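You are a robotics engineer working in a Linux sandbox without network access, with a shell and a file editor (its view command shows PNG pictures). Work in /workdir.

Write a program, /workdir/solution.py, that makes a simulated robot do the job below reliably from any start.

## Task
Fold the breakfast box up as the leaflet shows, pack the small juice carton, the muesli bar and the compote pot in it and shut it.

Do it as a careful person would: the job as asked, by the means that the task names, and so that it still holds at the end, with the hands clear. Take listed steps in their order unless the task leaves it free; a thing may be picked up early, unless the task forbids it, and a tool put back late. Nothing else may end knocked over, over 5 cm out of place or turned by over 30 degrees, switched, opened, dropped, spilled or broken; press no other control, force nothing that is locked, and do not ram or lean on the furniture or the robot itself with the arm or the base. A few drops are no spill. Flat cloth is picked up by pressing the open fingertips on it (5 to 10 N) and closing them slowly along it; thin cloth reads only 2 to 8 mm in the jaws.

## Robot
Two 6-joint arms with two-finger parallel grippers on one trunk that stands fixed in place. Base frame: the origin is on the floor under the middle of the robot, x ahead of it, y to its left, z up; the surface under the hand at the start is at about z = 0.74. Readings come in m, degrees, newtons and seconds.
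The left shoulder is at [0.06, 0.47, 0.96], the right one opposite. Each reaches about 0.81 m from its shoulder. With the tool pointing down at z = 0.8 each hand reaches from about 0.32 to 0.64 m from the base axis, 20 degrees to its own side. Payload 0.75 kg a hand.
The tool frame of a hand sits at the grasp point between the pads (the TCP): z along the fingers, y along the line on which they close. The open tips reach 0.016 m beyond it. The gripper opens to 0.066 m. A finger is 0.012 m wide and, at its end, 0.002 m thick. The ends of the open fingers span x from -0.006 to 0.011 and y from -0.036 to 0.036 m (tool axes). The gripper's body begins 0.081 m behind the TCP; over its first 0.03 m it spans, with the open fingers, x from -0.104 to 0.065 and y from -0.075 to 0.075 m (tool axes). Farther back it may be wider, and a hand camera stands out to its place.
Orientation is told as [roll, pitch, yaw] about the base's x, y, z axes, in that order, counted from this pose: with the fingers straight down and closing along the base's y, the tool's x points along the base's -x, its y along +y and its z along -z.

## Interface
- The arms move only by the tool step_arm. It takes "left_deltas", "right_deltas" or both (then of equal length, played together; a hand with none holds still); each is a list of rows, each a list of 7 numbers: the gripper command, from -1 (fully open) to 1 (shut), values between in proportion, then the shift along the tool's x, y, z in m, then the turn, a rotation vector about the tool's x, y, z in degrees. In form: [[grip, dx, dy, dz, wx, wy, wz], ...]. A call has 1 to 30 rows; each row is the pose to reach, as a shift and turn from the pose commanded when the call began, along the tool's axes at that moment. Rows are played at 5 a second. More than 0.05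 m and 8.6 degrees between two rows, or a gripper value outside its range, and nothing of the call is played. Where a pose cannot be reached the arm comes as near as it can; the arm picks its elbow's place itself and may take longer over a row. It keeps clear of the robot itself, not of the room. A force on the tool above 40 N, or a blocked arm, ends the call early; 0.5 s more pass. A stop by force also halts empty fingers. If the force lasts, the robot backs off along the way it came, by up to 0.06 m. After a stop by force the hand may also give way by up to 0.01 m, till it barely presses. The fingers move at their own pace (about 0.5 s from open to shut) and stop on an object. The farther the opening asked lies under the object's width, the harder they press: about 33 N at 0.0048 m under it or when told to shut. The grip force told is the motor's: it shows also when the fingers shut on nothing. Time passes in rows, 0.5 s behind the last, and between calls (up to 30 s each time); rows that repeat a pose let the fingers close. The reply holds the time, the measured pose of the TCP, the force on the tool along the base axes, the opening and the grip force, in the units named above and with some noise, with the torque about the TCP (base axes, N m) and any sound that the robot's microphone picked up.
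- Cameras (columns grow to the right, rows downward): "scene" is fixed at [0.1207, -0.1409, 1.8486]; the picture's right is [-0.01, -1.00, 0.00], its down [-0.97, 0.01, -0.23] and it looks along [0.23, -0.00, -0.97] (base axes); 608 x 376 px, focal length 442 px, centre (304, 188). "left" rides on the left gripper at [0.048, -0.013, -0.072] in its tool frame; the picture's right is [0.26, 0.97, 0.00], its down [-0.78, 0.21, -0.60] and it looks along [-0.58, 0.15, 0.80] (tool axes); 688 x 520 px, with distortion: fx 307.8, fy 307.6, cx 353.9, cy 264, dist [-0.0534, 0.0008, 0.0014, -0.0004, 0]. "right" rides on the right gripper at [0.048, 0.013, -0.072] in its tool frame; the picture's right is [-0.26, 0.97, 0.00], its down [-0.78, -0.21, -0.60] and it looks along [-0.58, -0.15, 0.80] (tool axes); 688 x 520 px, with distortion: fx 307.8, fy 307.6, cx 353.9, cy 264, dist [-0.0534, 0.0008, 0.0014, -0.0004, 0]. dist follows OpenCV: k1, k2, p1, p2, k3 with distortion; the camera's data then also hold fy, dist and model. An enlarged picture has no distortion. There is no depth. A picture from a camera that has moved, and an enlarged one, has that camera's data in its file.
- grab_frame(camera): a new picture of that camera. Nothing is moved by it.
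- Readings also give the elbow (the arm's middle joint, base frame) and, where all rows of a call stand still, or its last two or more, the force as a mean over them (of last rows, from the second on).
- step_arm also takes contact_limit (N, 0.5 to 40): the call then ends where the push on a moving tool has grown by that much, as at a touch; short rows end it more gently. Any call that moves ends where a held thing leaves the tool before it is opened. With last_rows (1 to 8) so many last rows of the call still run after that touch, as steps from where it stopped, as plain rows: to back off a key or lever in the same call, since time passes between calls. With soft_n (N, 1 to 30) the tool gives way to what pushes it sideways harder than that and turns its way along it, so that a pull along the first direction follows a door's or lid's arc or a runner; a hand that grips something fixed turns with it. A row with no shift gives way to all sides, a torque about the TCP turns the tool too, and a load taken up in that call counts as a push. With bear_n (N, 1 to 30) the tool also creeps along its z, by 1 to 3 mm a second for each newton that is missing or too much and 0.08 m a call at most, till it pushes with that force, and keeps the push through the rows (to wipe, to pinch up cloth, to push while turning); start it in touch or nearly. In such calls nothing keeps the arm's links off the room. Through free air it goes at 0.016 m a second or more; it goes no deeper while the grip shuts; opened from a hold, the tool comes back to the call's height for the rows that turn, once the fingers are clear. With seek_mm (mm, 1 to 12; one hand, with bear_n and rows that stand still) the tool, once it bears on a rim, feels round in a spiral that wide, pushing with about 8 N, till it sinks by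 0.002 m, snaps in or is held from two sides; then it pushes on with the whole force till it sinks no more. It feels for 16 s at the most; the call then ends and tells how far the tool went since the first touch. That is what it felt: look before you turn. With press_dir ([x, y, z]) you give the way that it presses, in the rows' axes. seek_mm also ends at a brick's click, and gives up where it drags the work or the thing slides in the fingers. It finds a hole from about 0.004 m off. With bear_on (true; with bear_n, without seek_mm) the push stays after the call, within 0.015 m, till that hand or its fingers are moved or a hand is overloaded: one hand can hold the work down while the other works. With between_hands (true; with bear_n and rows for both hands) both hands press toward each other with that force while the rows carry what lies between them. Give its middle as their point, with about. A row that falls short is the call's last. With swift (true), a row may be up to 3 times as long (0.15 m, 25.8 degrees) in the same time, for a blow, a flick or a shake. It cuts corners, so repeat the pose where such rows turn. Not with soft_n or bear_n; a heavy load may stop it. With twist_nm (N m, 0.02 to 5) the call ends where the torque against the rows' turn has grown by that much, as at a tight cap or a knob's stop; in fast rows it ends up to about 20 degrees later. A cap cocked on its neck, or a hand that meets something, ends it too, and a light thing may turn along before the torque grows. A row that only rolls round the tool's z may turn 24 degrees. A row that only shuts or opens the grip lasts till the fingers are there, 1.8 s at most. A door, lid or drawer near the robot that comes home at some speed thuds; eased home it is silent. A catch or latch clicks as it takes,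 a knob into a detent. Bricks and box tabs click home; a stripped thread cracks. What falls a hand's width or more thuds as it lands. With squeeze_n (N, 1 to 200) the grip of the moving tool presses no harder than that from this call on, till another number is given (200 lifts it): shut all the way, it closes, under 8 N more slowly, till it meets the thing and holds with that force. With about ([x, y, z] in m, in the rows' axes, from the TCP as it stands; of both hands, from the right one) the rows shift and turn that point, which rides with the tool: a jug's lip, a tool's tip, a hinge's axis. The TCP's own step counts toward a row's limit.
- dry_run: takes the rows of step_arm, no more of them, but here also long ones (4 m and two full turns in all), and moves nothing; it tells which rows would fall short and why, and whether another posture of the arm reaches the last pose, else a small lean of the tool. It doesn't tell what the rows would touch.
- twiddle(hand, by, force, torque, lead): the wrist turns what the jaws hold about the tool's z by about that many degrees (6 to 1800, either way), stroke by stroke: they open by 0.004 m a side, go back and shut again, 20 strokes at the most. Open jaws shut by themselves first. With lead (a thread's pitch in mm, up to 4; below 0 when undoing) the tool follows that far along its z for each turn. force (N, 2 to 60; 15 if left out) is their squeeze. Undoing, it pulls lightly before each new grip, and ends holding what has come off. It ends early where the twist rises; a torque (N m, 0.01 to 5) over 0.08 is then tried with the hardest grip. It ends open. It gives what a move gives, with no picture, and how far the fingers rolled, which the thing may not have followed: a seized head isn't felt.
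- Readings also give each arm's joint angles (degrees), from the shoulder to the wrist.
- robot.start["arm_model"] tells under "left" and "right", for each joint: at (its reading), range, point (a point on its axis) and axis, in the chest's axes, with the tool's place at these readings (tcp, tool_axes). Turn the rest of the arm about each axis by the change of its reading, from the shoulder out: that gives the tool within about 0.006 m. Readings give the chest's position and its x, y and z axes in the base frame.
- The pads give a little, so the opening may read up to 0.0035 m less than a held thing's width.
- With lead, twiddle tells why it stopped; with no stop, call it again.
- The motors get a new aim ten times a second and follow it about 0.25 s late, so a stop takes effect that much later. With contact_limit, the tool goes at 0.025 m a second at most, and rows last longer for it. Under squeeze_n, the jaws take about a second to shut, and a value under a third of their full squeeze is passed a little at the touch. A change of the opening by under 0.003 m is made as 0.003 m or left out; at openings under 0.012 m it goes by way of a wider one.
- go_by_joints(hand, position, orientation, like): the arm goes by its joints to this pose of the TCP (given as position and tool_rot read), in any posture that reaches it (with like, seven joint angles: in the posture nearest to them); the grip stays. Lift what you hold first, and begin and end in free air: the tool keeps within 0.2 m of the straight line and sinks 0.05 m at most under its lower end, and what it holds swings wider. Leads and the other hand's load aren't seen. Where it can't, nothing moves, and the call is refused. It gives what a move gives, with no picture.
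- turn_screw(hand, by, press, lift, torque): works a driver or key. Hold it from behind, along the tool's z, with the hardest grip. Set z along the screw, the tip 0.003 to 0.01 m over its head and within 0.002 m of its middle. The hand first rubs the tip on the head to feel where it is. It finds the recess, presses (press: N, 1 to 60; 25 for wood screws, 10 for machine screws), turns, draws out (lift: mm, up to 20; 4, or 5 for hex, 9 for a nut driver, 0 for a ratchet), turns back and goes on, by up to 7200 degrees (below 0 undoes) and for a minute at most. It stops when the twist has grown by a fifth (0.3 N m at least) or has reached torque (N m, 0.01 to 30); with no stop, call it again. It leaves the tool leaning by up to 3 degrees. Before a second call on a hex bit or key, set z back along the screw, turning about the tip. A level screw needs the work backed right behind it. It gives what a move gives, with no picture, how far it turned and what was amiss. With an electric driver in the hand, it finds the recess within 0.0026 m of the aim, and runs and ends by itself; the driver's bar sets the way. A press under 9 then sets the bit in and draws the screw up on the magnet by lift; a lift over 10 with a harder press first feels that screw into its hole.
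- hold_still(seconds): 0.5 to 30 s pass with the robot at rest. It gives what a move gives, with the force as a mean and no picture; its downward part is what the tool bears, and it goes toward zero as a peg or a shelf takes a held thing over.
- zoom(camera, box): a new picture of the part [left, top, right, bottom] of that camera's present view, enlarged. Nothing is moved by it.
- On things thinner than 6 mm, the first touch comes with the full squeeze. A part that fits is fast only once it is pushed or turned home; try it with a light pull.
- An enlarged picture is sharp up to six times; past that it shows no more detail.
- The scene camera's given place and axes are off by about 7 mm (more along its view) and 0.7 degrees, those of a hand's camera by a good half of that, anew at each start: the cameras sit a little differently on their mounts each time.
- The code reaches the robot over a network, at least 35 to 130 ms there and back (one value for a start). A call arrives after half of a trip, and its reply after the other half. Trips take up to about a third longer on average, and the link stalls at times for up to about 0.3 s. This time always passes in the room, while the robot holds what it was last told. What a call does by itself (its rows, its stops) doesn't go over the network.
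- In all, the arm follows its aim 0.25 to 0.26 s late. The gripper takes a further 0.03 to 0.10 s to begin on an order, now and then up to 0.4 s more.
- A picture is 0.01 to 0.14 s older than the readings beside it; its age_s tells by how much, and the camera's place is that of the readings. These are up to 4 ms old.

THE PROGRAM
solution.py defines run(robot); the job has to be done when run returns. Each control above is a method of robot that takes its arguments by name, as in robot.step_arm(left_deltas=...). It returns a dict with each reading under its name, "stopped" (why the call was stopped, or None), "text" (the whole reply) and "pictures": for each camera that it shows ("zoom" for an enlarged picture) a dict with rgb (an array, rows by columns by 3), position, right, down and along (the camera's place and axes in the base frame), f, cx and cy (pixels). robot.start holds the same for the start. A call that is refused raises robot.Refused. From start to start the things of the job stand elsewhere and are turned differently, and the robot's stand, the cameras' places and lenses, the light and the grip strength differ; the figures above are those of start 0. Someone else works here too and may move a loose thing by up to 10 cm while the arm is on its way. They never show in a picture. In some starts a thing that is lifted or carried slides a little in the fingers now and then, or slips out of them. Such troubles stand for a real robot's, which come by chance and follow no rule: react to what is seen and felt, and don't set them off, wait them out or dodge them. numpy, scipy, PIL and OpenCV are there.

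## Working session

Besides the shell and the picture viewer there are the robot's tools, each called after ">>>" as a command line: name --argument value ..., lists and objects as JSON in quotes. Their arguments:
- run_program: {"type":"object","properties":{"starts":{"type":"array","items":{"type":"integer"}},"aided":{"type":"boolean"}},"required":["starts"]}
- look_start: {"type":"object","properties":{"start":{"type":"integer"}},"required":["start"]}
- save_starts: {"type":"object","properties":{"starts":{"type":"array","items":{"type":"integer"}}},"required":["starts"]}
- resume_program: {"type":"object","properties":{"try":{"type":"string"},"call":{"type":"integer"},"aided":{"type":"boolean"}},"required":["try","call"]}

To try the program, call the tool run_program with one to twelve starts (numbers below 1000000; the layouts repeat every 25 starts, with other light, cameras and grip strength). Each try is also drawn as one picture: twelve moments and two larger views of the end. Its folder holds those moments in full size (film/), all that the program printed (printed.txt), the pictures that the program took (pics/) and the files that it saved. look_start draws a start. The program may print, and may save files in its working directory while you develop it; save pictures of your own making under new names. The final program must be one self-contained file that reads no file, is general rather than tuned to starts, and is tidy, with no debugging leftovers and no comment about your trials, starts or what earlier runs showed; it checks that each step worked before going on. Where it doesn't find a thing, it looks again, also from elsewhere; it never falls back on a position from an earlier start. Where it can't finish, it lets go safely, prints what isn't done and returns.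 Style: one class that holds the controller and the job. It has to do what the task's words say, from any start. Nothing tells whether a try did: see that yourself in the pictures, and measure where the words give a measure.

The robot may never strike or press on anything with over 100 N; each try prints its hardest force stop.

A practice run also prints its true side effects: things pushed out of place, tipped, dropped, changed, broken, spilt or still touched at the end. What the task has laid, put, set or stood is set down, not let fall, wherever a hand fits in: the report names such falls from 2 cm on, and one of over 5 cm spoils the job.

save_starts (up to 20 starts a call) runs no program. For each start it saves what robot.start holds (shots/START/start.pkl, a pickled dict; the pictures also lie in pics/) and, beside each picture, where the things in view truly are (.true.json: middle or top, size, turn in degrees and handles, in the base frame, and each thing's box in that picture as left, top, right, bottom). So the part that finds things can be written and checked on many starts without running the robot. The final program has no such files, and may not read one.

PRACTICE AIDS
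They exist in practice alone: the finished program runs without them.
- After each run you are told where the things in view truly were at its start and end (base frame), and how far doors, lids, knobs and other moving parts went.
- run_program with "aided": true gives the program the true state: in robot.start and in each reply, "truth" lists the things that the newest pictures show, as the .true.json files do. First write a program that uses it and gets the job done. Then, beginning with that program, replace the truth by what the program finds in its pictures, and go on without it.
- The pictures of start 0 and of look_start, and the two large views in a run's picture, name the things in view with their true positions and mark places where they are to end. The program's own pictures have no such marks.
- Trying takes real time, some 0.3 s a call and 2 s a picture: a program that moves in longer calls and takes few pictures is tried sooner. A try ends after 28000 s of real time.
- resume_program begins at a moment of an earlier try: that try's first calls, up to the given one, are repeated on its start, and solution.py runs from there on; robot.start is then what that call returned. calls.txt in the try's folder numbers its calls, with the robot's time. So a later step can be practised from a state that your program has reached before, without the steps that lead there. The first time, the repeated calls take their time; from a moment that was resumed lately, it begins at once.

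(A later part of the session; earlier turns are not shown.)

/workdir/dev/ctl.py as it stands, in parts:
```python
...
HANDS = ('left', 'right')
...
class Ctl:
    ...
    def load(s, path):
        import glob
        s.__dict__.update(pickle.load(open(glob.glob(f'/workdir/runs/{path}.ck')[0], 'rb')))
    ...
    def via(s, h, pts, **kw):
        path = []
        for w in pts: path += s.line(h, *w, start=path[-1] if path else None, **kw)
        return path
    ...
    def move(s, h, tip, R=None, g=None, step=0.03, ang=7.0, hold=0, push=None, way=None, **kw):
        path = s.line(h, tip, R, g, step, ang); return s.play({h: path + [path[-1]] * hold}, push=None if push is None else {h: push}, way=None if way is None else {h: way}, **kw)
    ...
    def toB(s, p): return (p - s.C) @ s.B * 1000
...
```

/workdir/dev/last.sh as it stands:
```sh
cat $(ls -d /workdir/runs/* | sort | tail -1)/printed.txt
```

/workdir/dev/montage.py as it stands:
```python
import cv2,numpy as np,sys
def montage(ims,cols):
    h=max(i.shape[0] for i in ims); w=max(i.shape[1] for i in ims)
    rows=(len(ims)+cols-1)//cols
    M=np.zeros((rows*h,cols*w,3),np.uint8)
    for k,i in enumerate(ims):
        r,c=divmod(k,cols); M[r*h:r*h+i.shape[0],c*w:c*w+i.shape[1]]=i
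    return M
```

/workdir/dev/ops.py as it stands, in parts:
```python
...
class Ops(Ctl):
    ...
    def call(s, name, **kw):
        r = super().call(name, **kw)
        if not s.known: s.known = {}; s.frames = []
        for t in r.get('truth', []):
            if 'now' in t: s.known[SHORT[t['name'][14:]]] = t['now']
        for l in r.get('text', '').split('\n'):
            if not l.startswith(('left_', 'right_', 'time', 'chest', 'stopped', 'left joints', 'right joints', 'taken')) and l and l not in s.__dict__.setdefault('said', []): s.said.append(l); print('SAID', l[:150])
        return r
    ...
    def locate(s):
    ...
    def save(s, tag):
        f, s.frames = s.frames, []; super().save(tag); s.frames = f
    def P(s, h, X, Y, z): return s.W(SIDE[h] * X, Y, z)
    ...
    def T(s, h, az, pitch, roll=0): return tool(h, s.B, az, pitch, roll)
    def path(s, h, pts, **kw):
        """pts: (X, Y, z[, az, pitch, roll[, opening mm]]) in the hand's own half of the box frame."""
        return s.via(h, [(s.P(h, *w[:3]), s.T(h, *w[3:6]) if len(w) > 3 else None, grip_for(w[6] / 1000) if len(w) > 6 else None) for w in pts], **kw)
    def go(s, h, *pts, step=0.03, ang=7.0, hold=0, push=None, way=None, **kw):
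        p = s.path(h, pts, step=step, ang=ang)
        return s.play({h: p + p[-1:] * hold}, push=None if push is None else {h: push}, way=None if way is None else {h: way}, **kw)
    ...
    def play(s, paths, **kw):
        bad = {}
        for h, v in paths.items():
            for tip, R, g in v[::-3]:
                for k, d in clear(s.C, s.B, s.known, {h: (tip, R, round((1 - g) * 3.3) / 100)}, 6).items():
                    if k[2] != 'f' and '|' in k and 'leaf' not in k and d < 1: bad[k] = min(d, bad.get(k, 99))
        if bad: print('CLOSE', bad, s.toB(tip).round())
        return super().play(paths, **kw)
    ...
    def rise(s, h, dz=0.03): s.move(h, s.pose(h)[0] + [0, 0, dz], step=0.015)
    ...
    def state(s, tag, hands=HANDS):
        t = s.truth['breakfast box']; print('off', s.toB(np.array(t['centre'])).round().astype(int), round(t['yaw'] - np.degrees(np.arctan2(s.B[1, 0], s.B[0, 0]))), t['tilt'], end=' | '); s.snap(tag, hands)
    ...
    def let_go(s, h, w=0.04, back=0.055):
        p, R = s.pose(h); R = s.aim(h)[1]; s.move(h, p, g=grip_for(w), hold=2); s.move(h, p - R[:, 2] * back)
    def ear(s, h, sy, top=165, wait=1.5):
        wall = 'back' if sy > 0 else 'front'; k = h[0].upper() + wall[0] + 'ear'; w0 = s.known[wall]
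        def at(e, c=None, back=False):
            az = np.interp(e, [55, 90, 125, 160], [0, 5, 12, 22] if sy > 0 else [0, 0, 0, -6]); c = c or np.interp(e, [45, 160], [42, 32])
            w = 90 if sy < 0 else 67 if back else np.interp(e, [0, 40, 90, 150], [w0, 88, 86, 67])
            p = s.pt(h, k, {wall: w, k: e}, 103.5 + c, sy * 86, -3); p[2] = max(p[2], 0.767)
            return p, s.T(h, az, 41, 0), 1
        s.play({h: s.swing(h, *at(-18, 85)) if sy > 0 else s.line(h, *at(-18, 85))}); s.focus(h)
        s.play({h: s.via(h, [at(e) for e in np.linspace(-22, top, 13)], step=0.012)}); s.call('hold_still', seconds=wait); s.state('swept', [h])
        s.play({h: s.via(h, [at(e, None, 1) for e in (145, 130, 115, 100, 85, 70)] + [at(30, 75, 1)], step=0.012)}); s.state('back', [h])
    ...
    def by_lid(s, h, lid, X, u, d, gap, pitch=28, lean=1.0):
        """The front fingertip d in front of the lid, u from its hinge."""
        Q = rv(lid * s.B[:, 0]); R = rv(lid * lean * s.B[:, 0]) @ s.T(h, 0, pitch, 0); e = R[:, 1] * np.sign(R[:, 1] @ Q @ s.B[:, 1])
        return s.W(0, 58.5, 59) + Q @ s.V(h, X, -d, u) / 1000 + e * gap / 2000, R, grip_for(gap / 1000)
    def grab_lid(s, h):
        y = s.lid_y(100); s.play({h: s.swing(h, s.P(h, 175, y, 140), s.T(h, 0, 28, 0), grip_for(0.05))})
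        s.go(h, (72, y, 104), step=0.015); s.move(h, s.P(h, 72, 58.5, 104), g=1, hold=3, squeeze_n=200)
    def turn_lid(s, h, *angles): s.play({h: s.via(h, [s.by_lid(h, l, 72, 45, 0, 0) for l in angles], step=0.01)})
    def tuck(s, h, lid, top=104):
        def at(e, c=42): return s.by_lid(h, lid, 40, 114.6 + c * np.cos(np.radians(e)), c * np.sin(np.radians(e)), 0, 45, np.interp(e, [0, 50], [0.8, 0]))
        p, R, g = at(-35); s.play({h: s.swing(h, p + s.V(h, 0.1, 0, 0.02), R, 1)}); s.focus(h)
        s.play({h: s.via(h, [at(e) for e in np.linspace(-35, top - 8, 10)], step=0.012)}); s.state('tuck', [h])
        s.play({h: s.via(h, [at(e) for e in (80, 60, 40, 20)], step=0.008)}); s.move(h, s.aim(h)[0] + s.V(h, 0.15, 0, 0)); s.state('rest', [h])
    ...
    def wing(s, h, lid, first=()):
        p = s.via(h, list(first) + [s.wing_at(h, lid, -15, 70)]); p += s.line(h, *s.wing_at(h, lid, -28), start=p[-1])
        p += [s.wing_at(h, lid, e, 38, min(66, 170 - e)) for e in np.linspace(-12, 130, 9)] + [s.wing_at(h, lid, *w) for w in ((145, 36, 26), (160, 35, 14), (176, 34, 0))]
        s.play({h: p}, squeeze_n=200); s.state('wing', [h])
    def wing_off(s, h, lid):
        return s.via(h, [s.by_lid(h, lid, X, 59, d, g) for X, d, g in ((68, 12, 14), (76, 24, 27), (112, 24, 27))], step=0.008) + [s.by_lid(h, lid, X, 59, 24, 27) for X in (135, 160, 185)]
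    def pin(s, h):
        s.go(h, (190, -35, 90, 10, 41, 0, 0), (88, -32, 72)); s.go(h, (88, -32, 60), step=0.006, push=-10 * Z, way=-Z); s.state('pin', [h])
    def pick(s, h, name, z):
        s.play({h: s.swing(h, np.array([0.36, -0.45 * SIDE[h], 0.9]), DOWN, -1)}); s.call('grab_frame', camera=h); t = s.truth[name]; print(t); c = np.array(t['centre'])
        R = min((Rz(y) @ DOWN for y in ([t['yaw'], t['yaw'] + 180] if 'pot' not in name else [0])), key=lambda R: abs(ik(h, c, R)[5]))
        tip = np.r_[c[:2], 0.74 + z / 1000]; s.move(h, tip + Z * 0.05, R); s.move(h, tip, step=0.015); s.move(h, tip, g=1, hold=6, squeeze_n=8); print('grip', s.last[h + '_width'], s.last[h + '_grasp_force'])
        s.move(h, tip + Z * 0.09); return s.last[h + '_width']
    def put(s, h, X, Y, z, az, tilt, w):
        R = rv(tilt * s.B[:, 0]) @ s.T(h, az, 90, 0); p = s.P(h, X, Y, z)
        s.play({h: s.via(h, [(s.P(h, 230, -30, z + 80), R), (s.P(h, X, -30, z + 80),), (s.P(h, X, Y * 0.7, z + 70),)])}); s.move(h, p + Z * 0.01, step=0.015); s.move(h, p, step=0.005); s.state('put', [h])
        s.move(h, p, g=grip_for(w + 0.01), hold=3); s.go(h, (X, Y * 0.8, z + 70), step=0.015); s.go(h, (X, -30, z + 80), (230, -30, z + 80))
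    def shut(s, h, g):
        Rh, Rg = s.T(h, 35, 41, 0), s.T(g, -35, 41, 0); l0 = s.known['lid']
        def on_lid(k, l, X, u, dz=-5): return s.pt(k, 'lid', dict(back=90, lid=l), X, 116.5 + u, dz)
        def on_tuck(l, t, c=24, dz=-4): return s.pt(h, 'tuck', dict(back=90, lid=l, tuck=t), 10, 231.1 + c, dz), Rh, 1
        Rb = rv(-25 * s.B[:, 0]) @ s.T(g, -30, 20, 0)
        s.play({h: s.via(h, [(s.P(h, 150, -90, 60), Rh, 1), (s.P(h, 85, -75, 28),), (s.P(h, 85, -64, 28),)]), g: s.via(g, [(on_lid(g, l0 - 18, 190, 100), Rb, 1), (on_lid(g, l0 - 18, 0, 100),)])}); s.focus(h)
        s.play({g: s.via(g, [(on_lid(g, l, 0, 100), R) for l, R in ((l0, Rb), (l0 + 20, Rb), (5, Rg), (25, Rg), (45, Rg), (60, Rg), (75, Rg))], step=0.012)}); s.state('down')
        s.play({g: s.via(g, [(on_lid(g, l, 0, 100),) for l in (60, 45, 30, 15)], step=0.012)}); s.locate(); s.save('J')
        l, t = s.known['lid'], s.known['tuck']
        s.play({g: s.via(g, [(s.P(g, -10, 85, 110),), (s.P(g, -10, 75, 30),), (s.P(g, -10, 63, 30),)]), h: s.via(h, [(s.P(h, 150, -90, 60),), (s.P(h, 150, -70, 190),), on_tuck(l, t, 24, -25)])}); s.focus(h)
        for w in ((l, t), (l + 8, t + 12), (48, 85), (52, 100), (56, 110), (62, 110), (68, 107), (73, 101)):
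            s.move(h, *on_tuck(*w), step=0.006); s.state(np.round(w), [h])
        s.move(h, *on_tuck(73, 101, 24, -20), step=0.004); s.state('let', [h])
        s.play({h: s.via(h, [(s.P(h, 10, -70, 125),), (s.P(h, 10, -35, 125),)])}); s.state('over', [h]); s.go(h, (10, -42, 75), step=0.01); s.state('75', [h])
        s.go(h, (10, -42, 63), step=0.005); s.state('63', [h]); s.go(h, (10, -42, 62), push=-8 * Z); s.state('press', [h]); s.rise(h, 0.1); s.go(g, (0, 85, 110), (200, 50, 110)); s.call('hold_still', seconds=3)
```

>>> resume_program --try "055_start14" --call 396 --aided true

```text
start 14: the program crashed; ended at 662 s after 31 calls; force stops 0; side effects: tk bar is still touched; picture: runs/058_start14/film.png
truly, at the start (base frame, m): breakfast box middle [0.292, 0.058, 0.741], turned -88.0 degrees; small juice carton middle [0.486, -0.257, 0.756], turned 114.0 degrees; breakfast box inside top [0.296, 0.058, 0.742], turned -88.0 degrees; muesli bar middle [0.459, 0.269, 0.749], turned 77.0 degrees; compote pot middle [0.666, -0.156, 0.757], turned 39.0 degrees; breakfast box right outer wall middle [0.297, -0.077, 0.741], turned to 0.0 degrees (shut 90.0, open 0.0); breakfast box right wall top middle [0.298, -0.108, 0.741], turned to 0.0 degrees (shut 90.0, open 0.0); breakfast box left outer wall middle [0.288, 0.193, 0.741], turned to 0.0 degrees (shut 90.0, open 0.0); breakfast box right inner wall middle [0.299, -0.139, 0.741], turned to 0.0 degrees (shut 90.0, open 0.0); breakfast box right front ear middle [0.211, -0.074, 0.741], turned to -0.0 degrees (shut 90.0, open 0.0); breakfast box left back ear middle [0.374, 0.19, 0.741], turned to 0.0 degrees (shut 90.0, open 0.0); breakfast box left wall top middle [0.287, 0.224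, 0.741], turned to 0.0 degrees (shut 90.0, open 0.0); breakfast box left inner wall middle [0.286, 0.255, 0.741], turned to 0.0 degrees (shut 90.0, open 0.0); breakfast box right back ear middle [0.383, -0.069, 0.741], turned to 0.0 degrees (shut 90.0, open 0.0); breakfast box left front ear middle [0.202, 0.184, 0.741], turned to -0.0 degrees (shut 90.0, open 0.0); breakfast box back wall middle [0.38, 0.061, 0.741], turned to -0.0 degrees (shut 90.0, open 0.0)
truly, at the end (base frame, m): breakfast box middle [0.315, 0.112, 0.741], turned -49.0 degrees; breakfast box inside top [0.318, 0.114, 0.742], turned -49.0 degrees; muesli bar middle [0.329, 0.45, 0.836], turned -180.0 degrees; compote pot middle [0.442, -0.453, 0.757], turned 18.0 degrees; breakfast box left lid wing middle [0.302, 0.23, 0.862], turned to 90.3 degrees (shut 90.0, open 0.0); breakfast box left back ear middle [0.272, 0.211, 0.769], turned to 89.5 degrees (shut 90.0, open 0.0); breakfast box right front ear middle [0.359, 0.012, 0.769], turned to 89.5 degrees (shut 90.0, open 0.0); breakfast box left wall top middle [0.246, 0.189, 0.799], turned to 89.7 degrees (shut 90.0, open 0.0); breakfast box tuck flap middle [0.398, 0.185, 0.926], turned to 33.9 degrees (shut 90.0, open 0.0); breakfast box lid middle [0.38, 0.169, 0.85], turned to -26.7 degrees (shut 90.0, open 0.0); breakfast box left outer wall middle [0.245, 0.191, 0.77], turned to 89.6 degrees (shut 90.0, open 0.0); breakfast box left inner wall middle [0.248, 0.188, 0.771], turned to 90.6 degrees (shut 90.0, open 0.0); breakfast box right wall top middle [0.384, 0.034, 0.799], turned to 83.9 degrees (shut 90.0, open 0.0); breakfast box right outer wall middle [0.385, 0.032, 0.77], turned to 89.5 degrees (shut 90.0, open 0.0); breakfast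 box right inner wall middle [0.382, 0.036, 0.771], turned to 95.4 degrees (shut 90.0, open 0.0); breakfast box back wall middle [0.359, 0.151, 0.77], turned to 88.6 degrees (shut 90.0, open 0.0)
truly, parts that move: breakfast box right outer wall turns from 90 (shut) to 0 (open) degrees: 0 at the start, 0 to 89.6 on the way, 89.5 at the end; breakfast box right wall top turns from 90 (shut) to 0 (open) degrees: 0 at the start, 0 to 83.9 on the way, 83.9 at the end; breakfast box left outer wall turns from 90 (shut) to 0 (open) degrees: 0 at the start, 0 to 89.6 on the way, 89.6 at the end; breakfast box right inner wall turns from 90 (shut) to 0 (open) degrees: 0 at the start, 0 to 95.5 on the way, 95.4 at the end; breakfast box right front ear turns from 90 (shut) to 0 (open) degrees: -0 at the start, -0 to 89.5 on the way, 89.5 at the end; breakfast box left back ear turns from 90 (shut) to 0 (open) degrees: 0 at the start, 0 to 89.5 on the way, 89.5 at the end; breakfast box left wall top turns from 90 (shut) to 0 (open) degrees: 0 at the start, 0 to 89.8 on the way, 89.7 at the end; breakfast box left inner wall turns from 90 (shut) to 0 (open) degrees: 0 at the start, 0 to 90.7 on the way, 90.6 at the end
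off [-1 -1  2] 0 1 | rev l[-73 103  76]F[ -6 -12   6] r[ 39 -59  33]F[-7  6 -6] back 85 lid -62
focus Lwing lid Lbear Ltop Lin Lout back Rwing tuck front Rtop Rout
off [ -3 -12   2] -5 0 | tuck r[ 46  93 179]F[-6 11  0] back 89 lid -31 tuck 71
off [ -3 -11   5] -3 3 | rest r[190 134 192]F[-5 13 -3] back 89 lid -30 tuck 34
off [-8 -1  6] -1 4 | wing r[ 69  93 110]F[  9 -11   6] Rwing 172 back 89 lid -29 tuck 34
off [-9  1  3] -1 1 | wing l[-70  94 108]F[ -8 -10   4] Lwing 172 Rwing 172 back 89 lid -32 tuck 34
box [  0.3407   0.1226 -62.4291] tilt 3 Lwing 126 Rwing 101 back 89 lid -25 tuck 34
CHECKPOINT H call 421
{'name': 'muesli bar', 'centre': [0.331, 0.45, 0.749], 'size': [0.1, 0.04, 0.018], 'yaw': -180.0, 'tilt': 0, 'foot_top_z': [0.74, 0.758]}
grip 0.0396 1.2
Traceback (most recent call last):
  File "solution.py", line 10, in run
    w=s.pick(g,'muesli bar',4); s.put(g,35,31,12,0,20,w); s.call('grab_frame',camera='scene'); where('muesli bar')
                                ~~~~~^^^^^^^^^^^^^^^^^^^
  File "/workdir/dev/ops.py", line 264, in put
    s.play({h: s.via(h, [(s.P(h, 230, -30, z + 80), R), (s.P(h, X, -30, z + 80),), (s.P(h, X, Y * 0.7, z + 70),)])}); s.move(h, p + Z * 0.01, step=0.015); s.move(h, p, step=0.005); s.state('put', [h])
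    ~~~~~~^^^^^^^^^^^^^^^^^^^^^^^^^^^^^^^^^^^^^^^^^^^^^^^^^^^^^^^^^^^^^^^^^^^^^^^^^^^^^^^^^^^^^^^^^^^^^^^^^^^^^^^^^^
  File "/workdir/dev/ops.py", line 88, in play
    return super().play(paths, **kw)
           ~~~~~~~~~~~~^^^^^^^^^^^^^
  File "/workdir/dev/ctl.py", line 72, in play
    s.guard(h, tip, R, g); q1 = s.solve(h, tip, R, q); dq = q1 - (q if k or np.abs(qm - q).max() > 1.5 else qm)
                                ~~~~~~~^^^^^^^^^^^^^^
  File "/workdir/dev/ctl.py", line 49, in solve
    if (q < QLIM[:, 0]).any() or (q > QLIM[:, 1]).any(): raise RuntimeError(f'{h} joint limit {q}')
                                                         ^^^^^^^^^^^^^^^^^^^^^^^^^^^^^^^^^^^^^^^^^^
RuntimeError: left joint limit [  60.7198  -11.9059  151.7397  -33.0742   39.992  -177.4962]
```

View /workdir/runs/058_start14/film.png

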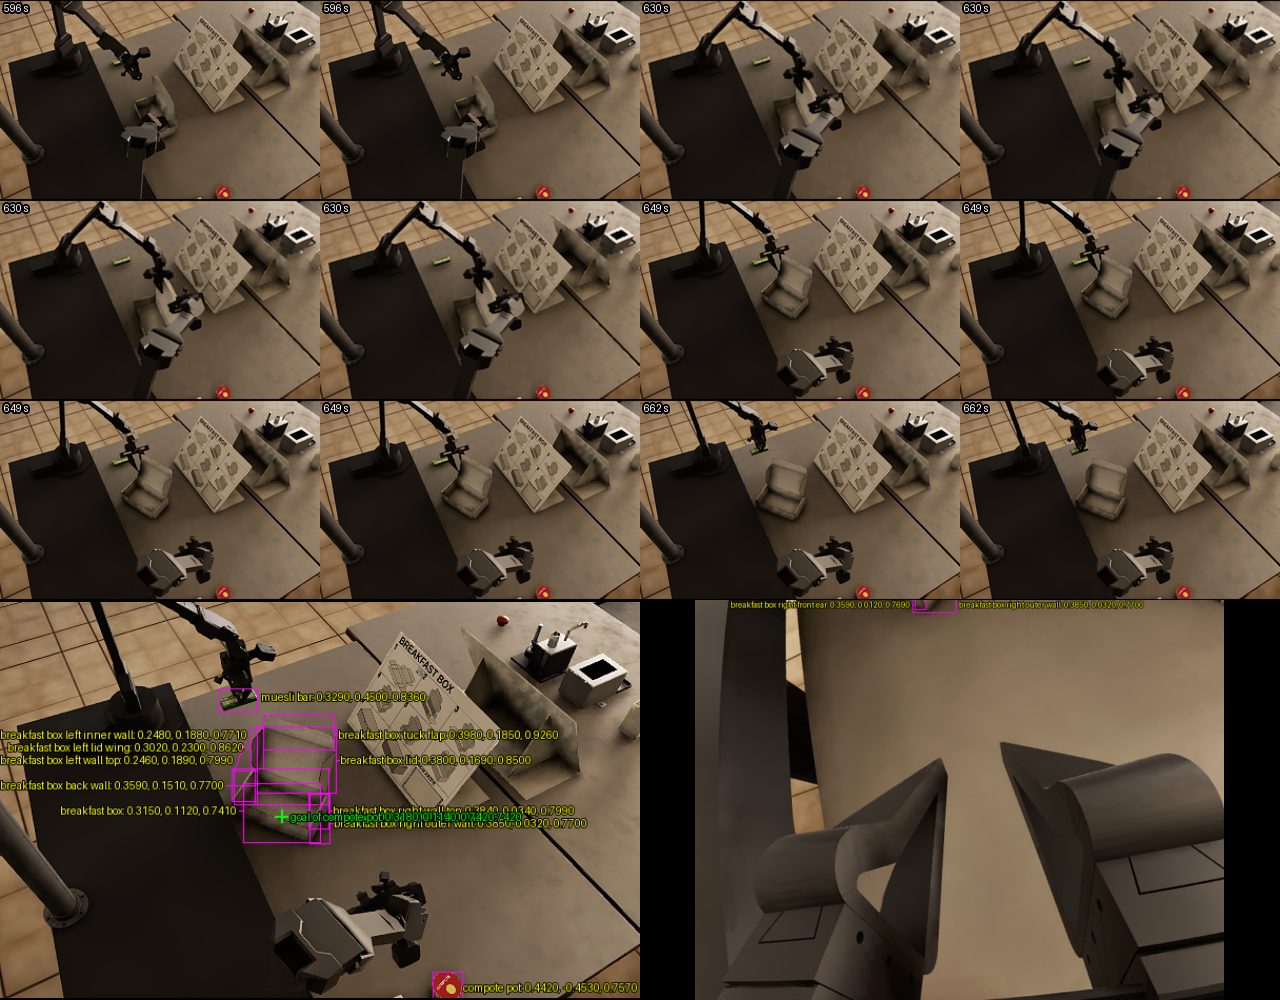

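```bash
cd /workdir && cat > solution.py <<'E'
import sys; sys.path.insert(0,'/workdir/dev')
from ops import *
def run(robot):
    t0=time.time(); s=Ops(robot); s.load('055*/G'); h,g='right','left'; s.only=('back','lid','tuck','wing'); s.said=[]; L=-34
    s.grab_lid(g); s.turn_lid(g,-20,-40,-60,-68); s.call("hold_still",seconds=2); s.state("rev"); s.turn_lid(g,-60,-45,L)
    s.let_go(h); s.go(h,(200,-40,120)); s.tuck(h,L,135); s.wing(h,L)
    s.wing(g,L,[s.by_lid(g,L,72,45,15,30),s.by_lid(g,L,72,45,15,30),s.by_lid(g,L,168,59,15,30)])
    s.play({h:s.wing_off(h,L)}); s.state('Roff'); s.pin(h); s.play({g:s.wing_off(g,L)}); s.state('Loff'); s.rise(h)
    s.play({k:s.via(k,[(s.P(k,230,0,120),s.T(k,0,45,0))]) for k in HANDS}); s.locate(); s.save('H')
    def where(n): t=s.truth[n]; print(n,s.toB(np.array(t['centre'])).round(),t['yaw'],t['tilt'])
    w=s.pick(g,'muesli bar',4); s.put(g,35,31,12,0,20,w); s.call('grab_frame',camera='scene'); where('muesli bar')
    w=s.pick(h,'small juice carton',18); s.put(h,-35,-24,25,0,-15,w); s.call('grab_frame',camera='scene'); where('small juice carton')
    w=s.pick(h,'compote pot',22); s.put(h,52,0,24,0,0,w); s.call('grab_frame',camera='scene'); where('compote pot'); s.locate(); s.save('I')
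    s.shut(h,g); s.only=(); s.locate(); print(time.time()-t0)
E
```

```text
(no output)
```

>>> resume_program --try "055_start14" --call 396 --aided true

```text
start 14: the program crashed; ended at 738 s after 74 calls; force stops 0; side effects: none; picture: runs/059_start14/film.png
truly, at the start (base frame, m): breakfast box middle [0.292, 0.058, 0.741], turned -88.0 degrees; small juice carton middle [0.486, -0.257, 0.756], turned 114.0 degrees; breakfast box inside top [0.296, 0.058, 0.742], turned -88.0 degrees; muesli bar middle [0.459, 0.269, 0.749], turned 77.0 degrees; compote pot middle [0.666, -0.156, 0.757], turned 39.0 degrees; breakfast box right outer wall middle [0.297, -0.077, 0.741], turned to 0.0 degrees (shut 90.0, open 0.0); breakfast box right wall top middle [0.298, -0.108, 0.741], turned to 0.0 degrees (shut 90.0, open 0.0); breakfast box left outer wall middle [0.288, 0.193, 0.741], turned to 0.0 degrees (shut 90.0, open 0.0); breakfast box right inner wall middle [0.299, -0.139, 0.741], turned to 0.0 degrees (shut 90.0, open 0.0); breakfast box right front ear middle [0.211, -0.074, 0.741], turned to -0.0 degrees (shut 90.0, open 0.0); breakfast box left back ear middle [0.374, 0.19, 0.741], turned to 0.0 degrees (shut 90.0, open 0.0); breakfast box left wall top middle [0.287, 0.224, 0.741], turned to 0.0 degrees (shut 90.0, open 0.0); breakfast box left inner wall middle [0.286, 0.255, 0.741], turned to 0.0 degrees (shut 90.0, open 0.0); breakfast box right back ear middle [0.383, -0.069, 0.741], turned to 0.0 degrees (shut 90.0, open 0.0); breakfast box left front ear middle [0.202, 0.184, 0.741], turned to -0.0 degrees (shut 90.0, open 0.0); breakfast box back wall middle [0.38, 0.061, 0.741], turned to -0.0 degrees (shut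 90.0, open 0.0)
truly, at the end (base frame, m): breakfast box middle [0.338, -0.006, 0.741], turned -89.0 degrees; small juice carton middle [0.311, 0.025, 0.758], turned -90.0 degrees; breakfast box inside top [0.342, -0.006, 0.742], turned -89.0 degrees; muesli bar middle [0.369, 0.027, 0.751], turned -88.0 degrees; compote pot middle [0.339, -0.06, 0.759], turned -71.0 degrees; breakfast box left wall top middle [0.335, 0.097, 0.799], turned to 89.7 degrees (shut 90.0, open 0.0); breakfast box left outer wall middle [0.335, 0.1, 0.77], turned to 89.6 degrees (shut 90.0, open 0.0); breakfast box left inner wall middle [0.335, 0.095, 0.77], turned to 90.5 degrees (shut 90.0, open 0.0); breakfast box left back ear middle [0.369, 0.098, 0.769], turned to 89.5 degrees (shut 90.0, open 0.0); breakfast box right lid wing middle [0.415, -0.098, 0.86], turned to 101.2 degrees (shut 90.0, open 0.0); breakfast box left lid wing middle [0.411, 0.088, 0.86], turned to 102.2 degrees (shut 90.0, open 0.0); breakfast box front wall middle [0.279, -0.008, 0.77], turned to 89.5 degrees (shut 90.0, open 0.0); breakfast box lid middle [0.43, -0.005, 0.846], turned to -33.8 degrees (shut 90.0, open 0.0); breakfast box back wall middle [0.396, -0.005, 0.77], turned to 89.0 degrees (shut 90.0, open 0.0); breakfast box tuck flap middle [0.45, -0.004, 0.916], turned to 63.5 degrees (shut 90.0, open 0.0); leaflet middle [0.717, 0.123, 0.873], turned -87.0 degrees
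truly, parts that move: breakfast box right outer wall turns from 90 (shut) to 0 (open) degrees: 0 at the start, 0 to 90.5 on the way, 89.6 at the end; breakfast box right wall top turns from 90 (shut) to 0 (open) degrees: 0 at the start, 0 to 96 on the way, 95.7 at the end; breakfast box left outer wall turns from 90 (shut) to 0 (open) degrees: 0 at the start, 0 to 89.6 on the way, 89.6 at the end; breakfast box right inner wall turns from 90 (shut) to 0 (open) degrees: 0 at the start, 0 to 95.5 on the way, 84.4 at the end; breakfast box right front ear turns from 90 (shut) to 0 (open) degrees: -0 at the start, -0 to 89.5 on the way, 89.5 at the end; breakfast box left back ear turns from 90 (shut) to 0 (open) degrees: 0 at the start, 0 to 89.5 on the way, 89.5 at the end; breakfast box left wall top turns from 90 (shut) to 0 (open) degrees: 0 at the start, 0 to 89.8 on the way, 89.7 at the end; breakfast box left inner wall turns from 90 (shut) to 0 (open) degrees: 0 at the start, 0 to 90.7 on the way, 90.5 at the end
esli bar', 'centre': [0.331, 0.45, 0.749], 'size': [0.1, 0.04, 0.018], 'yaw': -180.0, 'tilt': 0, 'foot_top_z': [0.74, 0.758]}
grip 0.0388 6.6
off [0 0 1] 0 0 | put l[-34  32  14]F[-7 -3  6] Lwing 102 Rwing 101 back 89 lid -34 tuck 64
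muesli bar [-33.  31.  11.] -88.0 0
{'name': 'small juice carton', 'centre': [0.298, -0.452, 0.756], 'size': [0.105, 0.047, 0.033], 'yaw': 0.0, 'tilt': 0, 'foot_top_z': [0.74, 0.773]}
grip 0.0449 5.5
off [0 0 1] 0 0 | put r[-36 -23  26]F[-3  2  3] Lwing 102 Rwing 101 back 89 lid -34 tuck 64
small juice carton [-32. -27.  18.] -90.0 0
{'name': 'compote pot', 'centre': [0.442, -0.453, 0.757], 'size': [0.058, 0.058, 0.035], 'yaw': 18.0, 'tilt': 0, 'foot_top_z': [0.74, 0.775]}
grip 0.0545 5.3
off [0 0 1] 0 0 | put r[53  1 25]F[-3  1  3] Lwing 102 Rwing 101 back 89 lid -34 tuck 64
compote pot [54. -0. 19.] -71.0 0
box [  0.338   -0.0062 -88.8116] tilt 0 Lwing 102 Rwing 101 back 89 lid -34 tuck 64
CHECKPOINT I call 470
CLOSE {'r.rail|plate': 0, 'r.d405|plate': 0, 'r.mount|plate': 0} [-221.    7.   97.]
Traceback (most recent call last):
  File "solution.py", line 14, in run
    s.shut(h,g); s.only=(); s.locate(); print(time.time()-t0)
    ~~~~~~^^^^^
  File "/workdir/dev/ops.py", line 271, in shut
    s.play({h: s.via(h, [(s.P(h, 150, -90, 60), Rh, 1), (s.P(h, 85, -75, 28),), (s.P(h, 85, -64, 28),)]), g: s.via(g, [(on_lid(g, l0 - 18, 190, 100), Rb, 1), (on_lid(g, l0 - 18, 0, 100),)])}); s.focus(h)
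    ~~~~~~^^^^^^^^^^^^^^^^^^^^^^^^^^^^^^^^^^^^^^^^^^^^^^^^^^^^^^^^^^^^^^^^^^^^^^^^^^^^^^^^^^^^^^^^^^^^^^^^^^^^^^^^^^^^^^^^^^^^^^^^^^^^^^^^^^^^^^^^^^^^^^^^^^^^^^^^^^^^^^^^^^^^^^^^^^^^^^^^^^^^^
  File "/workdir/dev/ops.py", line 88, in play
    return super().play(paths, **kw)
           ~~~~~~~~~~~~^^^^^^^^^^^^^
  File "/workdir/dev/ctl.py", line 72, in play
    s.guard(h, tip, R, g); q1 = s.solve(h, tip, R, q); dq = q1 - (q if k or np.abs(qm - q).max() > 1.5 else qm)
    ~~~~~~~^^^^^^^^^^^^^^
  File "/workdir/dev/ctl.py", line 56, in guard
    if ((P[:, 0] < 0.18) & (P[:, 2] < 0.85)).any(): raise RuntimeError(f'{h} {n} hits plate at {s.toB(tip).round()}')
                                                    ^^^^^^^^^^^^^^^^^^^^^^^^^^^^^^^^^^^^^^^^^^^^^^^^^^^^^^^^^^^^^^^^^
RuntimeError: right d405 hits plate at [168. -77.  70.]
```

```bash
cd /workdir && python - <<'E'
p='dev/ops.py'; t=open(p).read()
t=t.replace("Rh, Rg = s.T(h, 35, 41, 0), s.T(g, -35, 41, 0); l0","Rh, Rg = s.T(h, 22, 44, 0), s.T(g, -35, 41, 0); l0")
t=t.replace("[(s.P(h, 150, -90, 60), Rh, 1), (s.P(h, 85, -75, 28),), (s.P(h, 85, -64, 28),)]","[(s.P(h, 170, -60, 100), s.T(h, 12, 41, 0), 1), (s.P(h, 140, -80, 50),), (s.P(h, 92, -75, 28),), (s.P(h, 92, -65, 28),)]")
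t=t.replace("[(s.P(h, 150, -90, 60),), (s.P(h, 150, -70, 190),)","[(s.P(h, 150, -80, 60),), (s.P(h, 150, -70, 190),)")
open(p,'w').write(t)
E
cat > solution.py <<'E'
import sys; sys.path.insert(0,'/workdir/dev')
from ops import *
def run(robot):
    t0=time.time(); s=Ops(robot); s.load('059*/I'); h,g='right','left'; s.only=('back','lid','tuck','wing'); s.said=[]
    s.shut(h,g); s.only=(); s.locate(); print(time.time()-t0)
E
cat > dev/fake.py <<'E'
"""Dry run of solution.py against a perfect fake robot (checks reach, guards)."""
import sys; sys.path.insert(0,'/workdir/dev'); sys.path.insert(0,'/workdir')
import ops, ctl, numpy as np, os
os.chdir('/tmp')
def call(s,name,**kw):
    s.calls+=1
    if name=='step_arm':
        s.rows=getattr(s,'rows',0)+len(kw.get('left_deltas',kw.get('right_deltas')))+3
    return dict(s.last,stopped=None,text='',truth=[])
ops.Ops.call=call; ops.Ops.q_read=lambda s,h:s.goal[h]; ops.Ops.locate=lambda s:None; ops.Ops.state=lambda s,*a:None; ops.Ops.save=lambda s,t:print('save',t,'sim s',s.rows/5)
import solution
class R: start={}
solution.run(R())
E
python dev/fake.py 2>&1 | tail -12 | cut -c1-200
```

```text
    s.play({h: s.via(h, [(s.P(h, 170, -60, 100), s.T(h, 12, 41, 0), 1), (s.P(h, 140, -80, 50),), (s.P(h, 92, -75, 28),), (s.P(h, 92, -65, 28),)]), g: s.via(g, [(on_lid(g, l0 - 18, 190, 100), Rb, 1), (
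    ~~~~~~^^^^^^^^^^^^^^^^^^^^^^^^^^^^^^^^^^^^^^^^^^^^^^^^^^^^^^^^^^^^^^^^^^^^^^^^^^^^^^^^^^^^^^^^^^^^^^^^^^^^^^^^^^^^^^^^^^^^^^^^^^^^^^^^^^^^^^^^^^^^^^^^^^^^^^^^^^^^^^^^^^^^^^^^^^^^^^^^^^^^^^^^^^^^^^
  File "/workdir/dev/ops.py", line 88, in play
    return super().play(paths, **kw)
           ~~~~~~~~~~~~^^^^^^^^^^^^^
  File "/workdir/dev/ctl.py", line 72, in play
    s.guard(h, tip, R, g); q1 = s.solve(h, tip, R, q); dq = q1 - (q if k or np.abs(qm - q).max() > 1.5 else qm)
    ~~~~~~~^^^^^^^^^^^^^^
  File "/workdir/dev/ctl.py", line 56, in guard
    if ((P[:, 0] < 0.18) & (P[:, 2] < 0.85)).any(): raise RuntimeError(f'{h} {n} hits plate at {s.toB(tip).round()}')
                                                    ^^^^^^^^^^^^^^^^^^^^^^^^^^^^^^^^^^^^^^^^^^^^^^^^^^^^^^^^^^^^^^^^^
RuntimeError: right rail hits plate at [150. -73.  67.]
```

```bash
cd /workdir && cat > solution.py <<'E'
import sys; sys.path.insert(0,'/workdir/dev')
from ops import *
def run(robot):
    t0=time.time(); s=Ops(robot); s.load('059*/I'); h,g='right','left'; s.only=('back','lid','tuck','wing'); s.said=[]
    s.go(h,(150,-58,110,0,62,0,30),(40,-58.5,80),(30,-58.5,42)); s.move(h,s.P(h,30,-58.5,42),g=1,hold=3,squeeze_n=200)
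    s.C=s.C+[0.045,0,0]; s.go(h,(30,-58.5,42),step=0.008); s.let_go(h,0.02); s.go(h,(170,-60,110)); s.locate()
    s.shut(h,g); s.only=(); s.locate(); print(time.time()-t0)
E
python dev/fake.py 2>&1 | tail -8 | cut -c1-200
```

```text
           ~~~~~~~~~~~~^^^^^^^^^^^^^
  File "/workdir/dev/ctl.py", line 72, in play
    s.guard(h, tip, R, g); q1 = s.solve(h, tip, R, q); dq = q1 - (q if k or np.abs(qm - q).max() > 1.5 else qm)
                                ~~~~~~~^^^^^^^^^^^^^^
  File "/workdir/dev/ctl.py", line 49, in solve
    if (q < QLIM[:, 0]).any() or (q > QLIM[:, 1]).any(): raise RuntimeError(f'{h} joint limit {q}')
                                                         ^^^^^^^^^^^^^^^^^^^^^^^^^^^^^^^^^^^^^^^^^^
RuntimeError: left joint limit [ 12.0178  75.1551  34.9642  70.687  109.1518  85.8443]
```

```bash
cd /workdir && sed -i 's/Rb = rv(-25 \* s.B\[:, 0\]) @ s.T(g, -30, 20, 0)/Rb = rv(-20 * s.B[:, 0]) @ s.T(g, -12, 25, 0)/; s/on_lid(g, l0 - 18, 0, 100)/on_lid(g, l0 - 22, 70, 100)/; s/(on_lid(g, l, 0, 100), R) for l, R/(on_lid(g, l, 70, 100), R) for l, R/; s/on_lid(g, l, 0, 100),)/on_lid(g, l, 70, 100),)/; s/s.T(g, -35, 41, 0); l0/s.T(g, -25, 45, 0); l0/' dev/ops.py && python dev/fake.py 2>&1 | tail -8 | cut -c1-200
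```

```text
focus
save J sim s 22.0
CLOSE {'l.rail|lid': -1, 'l.rail|Lwing': -1, 'l.cam|lid': -1, 'l.body|lid': -1, 'l.body|tuck': -1, 'l.body|Lwing': -1, 'l.rail|tuck': -1, 'l.cam|tuck': -1, 'l.mount|lid': -1, 'l.mount|tuck': 0, 'l.mou
focus
CLOSE {'l.rail|tuck': -1, 'l.cam|tuck': -1, 'l.rail|lid': -1, 'l.rail|Lwing': -1, 'l.cam|lid': -1, 'l.mount|lid': -1, 'l.mount|Lwing': -1, 'l.body|lid': 0, 'l.body|tuck': -1, 'l.body|Lwing': -1} [ 7. 
1.2199475765228271
```

>>> resume_program --try "059_start14" --call 470 --aided true

```text
start 14: the program ran to its end; ended at 794 s after 44 calls; force stops 0; side effects: tk bar was dropped, not set down; muesli bar was let fall 5 cm into its place; picture: runs/060_start14/film.png
truly, at the start (base frame, m): breakfast box middle [0.292, 0.058, 0.741], turned -88.0 degrees; small juice carton middle [0.486, -0.257, 0.756], turned 114.0 degrees; breakfast box inside top [0.296, 0.058, 0.742], turned -88.0 degrees; muesli bar middle [0.459, 0.269, 0.749], turned 77.0 degrees; compote pot middle [0.666, -0.156, 0.757], turned 39.0 degrees; breakfast box right outer wall middle [0.297, -0.077, 0.741], turned to 0.0 degrees (shut 90.0, open 0.0); breakfast box right wall top middle [0.298, -0.108, 0.741], turned to 0.0 degrees (shut 90.0, open 0.0); breakfast box left outer wall middle [0.288, 0.193, 0.741], turned to 0.0 degrees (shut 90.0, open 0.0); breakfast box right inner wall middle [0.299, -0.139, 0.741], turned to 0.0 degrees (shut 90.0, open 0.0); breakfast box right front ear middle [0.211, -0.074, 0.741], turned to -0.0 degrees (shut 90.0, open 0.0); breakfast box left back ear middle [0.374, 0.19, 0.741], turned to 0.0 degrees (shut 90.0, open 0.0); breakfast box left wall top middle [0.287, 0.224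, 0.741], turned to 0.0 degrees (shut 90.0, open 0.0); breakfast box left inner wall middle [0.286, 0.255, 0.741], turned to 0.0 degrees (shut 90.0, open 0.0); breakfast box right back ear middle [0.383, -0.069, 0.741], turned to 0.0 degrees (shut 90.0, open 0.0); breakfast box left front ear middle [0.202, 0.184, 0.741], turned to -0.0 degrees (shut 90.0, open 0.0); breakfast box back wall middle [0.38, 0.061, 0.741], turned to -0.0 degrees (shut 90.0, open 0.0)
truly, at the end (base frame, m): breakfast box middle [0.357, -0.005, 0.741], turned -83.0 degrees; small juice carton middle [0.33, 0.015, 0.758], turned -85.0 degrees; muesli bar middle [0.333, 0.45, 0.749], turned -180.0 degrees; compote pot middle [0.363, -0.065, 0.767], turned -79.0 degrees; breakfast box tuck flap middle [0.3, -0.013, 0.856], turned to 63.9 degrees (shut 90.0, open 0.0); breakfast box lid middle [0.368, -0.004, 0.834], turned to 51.5 degrees (shut 90.0, open 0.0); breakfast box front wall middle [0.299, -0.013, 0.77], turned to 90.8 degrees (shut 90.0, open 0.0); breakfast box right lid wing middle [0.366, -0.098, 0.818], turned to 100.9 degrees (shut 90.0, open 0.0); breakfast box left wall top middle [0.344, 0.098, 0.799], turned to 89.6 degrees (shut 90.0, open 0.0); breakfast box right wall top middle [0.37, -0.108, 0.799], turned to 95.3 degrees (shut 90.0, open 0.0); breakfast box left lid wing middle [0.342, 0.087, 0.818], turned to 101.8 degrees (shut 90.0, open 0.0); breakfast box left outer wall middle [0.343, 0.1, 0.77], turned to 89.6 degrees (shut 90.0, open 0.0); breakfast box right outer wall middle [0.371, -0.11, 0.77], turned to 89.6 degrees (shut 90.0, open 0.0); breakfast box back wall middle [0.414, 0.002, 0.77], turned to 91.3 degrees (shut 90.0, open 0.0); leaflet middle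 [0.717, 0.123, 0.873], turned -87.0 degrees
truly, parts that move: breakfast box right outer wall turns from 90 (shut) to 0 (open) degrees: 0 at the start, 0 to 90.5 on the way, 89.6 at the end; breakfast box right wall top turns from 90 (shut) to 0 (open) degrees: 0 at the start, 0 to 96 on the way, 95.3 at the end; breakfast box left outer wall turns from 90 (shut) to 0 (open) degrees: 0 at the start, 0 to 89.6 on the way, 89.6 at the end; breakfast box right inner wall turns from 90 (shut) to 0 (open) degrees: 0 at the start, 0 to 95.5 on the way, 84.3 at the end; breakfast box right front ear turns from 90 (shut) to 0 (open) degrees: -0 at the start, -0 to 90.1 on the way, 89.5 at the end; breakfast box left back ear turns from 90 (shut) to 0 (open) degrees: 0 at the start, 0 to 89.5 on the way, 89.5 at the end; breakfast box left wall top turns from 90 (shut) to 0 (open) degrees: 0 at the start, 0 to 89.8 on the way, 89.6 at the end; breakfast box left inner wall turns from 90 (shut) to 0 (open) degrees: 0 at the start, 0 to 90.7 on the way, 90.5 at the end
box [  0.3721  -0.0049 -88.32  ] tilt 0 Lwing 102 Rwing 101 back 89 lid -33 tuck 63
focus Rfear Lwing Rout Rin Rtop lid front tuck back Ltop Lin
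off [-2 -5  1] 2 0 | down l[-71 -37  86]F[1 3 5] r[ 93 -72  21]F[ 6 -5  4] Lwing 102 Rwing 101 back 89 lid 74 tuck 63
box [  0.367  -0.003 -85.971] tilt 0 Lwing 102 Rwing 101 back 91 lid 39 tuck 63
CHECKPOINT J call 490
CLOSE {'l.rail|lid': -1, 'l.rail|Lwing': -1} [111. -69.  39.]
focus back tuck lid Lin Rwing Rout Lout Rtop Ltop front
off [ 1 -8  1] 4 0 | [39. 63.] r[ 10 -43 140]F[0 2 4] Lwing 102 Rwing 101 back 91 lid 52 tuck 63
off [ 1 -8  1] 4 0 | [47. 75.] r[ 10 -52 122]F[0 1 4] Lwing 102 Rwing 101 back 91 lid 55 tuck 64
off [ 1 -8  1] 4 0 | [48 85] r[ 10 -54 116]F[ 1 -1  4] Lwing 102 Rwing 101 back 91 lid 58 tuck 72
off [ 1 -6  1] 3 0 | [ 52 100] r[  8 -57 103]F[ 1 -4  5] Lwing 102 Rwing 101 back 91 lid 65 tuck 77
off [ 0 -4  1] 3 0 | [ 56 110] r[  7 -56  94]F[ 0 -4  5] Lwing 102 Rwing 101 back 91 lid 70 tuck 81
off [-1 -4  1] 3 0 | [ 62 110] r[  7 -59  85]F[-2 -1  5] Lwing 102 Rwing 101 back 91 lid 74 tuck 79
off [-1 -4  1] 3 0 | [ 68 107] r[  8 -62  73]F[-1 -1  4] Lwing 102 Rwing 101 back 91 lid 80 tuck 74
off [-1 -4  1] 3 0 | [ 73 101] r[ 10 -65  63]F[-2  1  5] Lwing 102 Rwing 101 back 91 lid 82 tuck 71
off [-1 -4  1] 3 0 | let r[ 10 -80  66]F[-7  6 -7] Lwing 102 Rwing 101 back 91 lid 71 tuck 71
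off [-1 -4  1] 4 0 | over r[  7 -46 118]F[ 6 -9  4] Lwing 102 Rwing 101 back 91 lid 53 tuck 89
off [-4 -1  1] 3 0 | 75 r[  4 -59  68]F[-2 -3  5] Lwing 102 Rwing 101 back 90 lid 80 tuck 84
off [-5  1  1] 3 0 | 63 r[  4 -59  58]F[ 1 -4  7] Lwing 102 Rwing 101 back 91 lid 85 tuck 77
off [-4  1  1] 3 0 | press r[  8 -63  45]F[-3 -4  7] Lwing 102 Rwing 101 back 91 lid 86 tuck 74
box [  0.3569  -0.0052 -82.7148] tilt 0 Lbear 90 Lfear 90 Lin 90 Lout 90 Ltop 90 Lwing 102 Rbear 90 Rfear 90 Rin 84 Rout 90 Rtop 95 Rwing 101 back 91 front 91 lid 52 tuck 64
179.52054262161255
```

View /workdir/runs/060_start14/film.png

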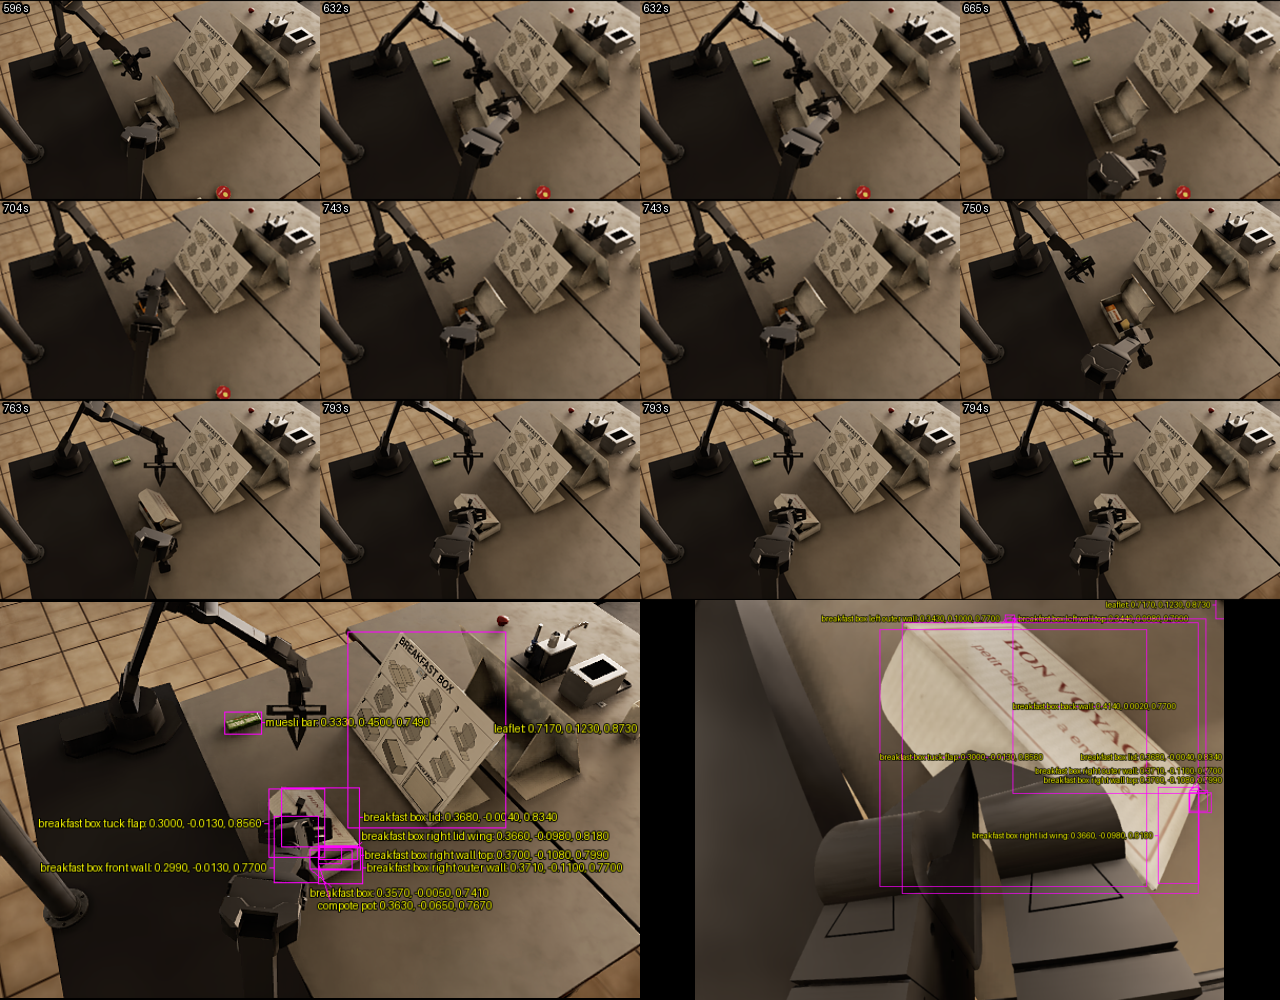

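```bash
cd /workdir && sh dev/last.sh | head -c -1900 | cut -c1-250; head -5 runs/060_start14/calls.txt | cut -c1-200
```

```text
box [  0.3721  -0.0049 -88.32  ] tilt 0
1 3.0 s step_arm
2 3.9 s go_by_joints
3 4.7 s go_by_joints
4 6.9 s step_arm
5 7.0 s grab_frame
```

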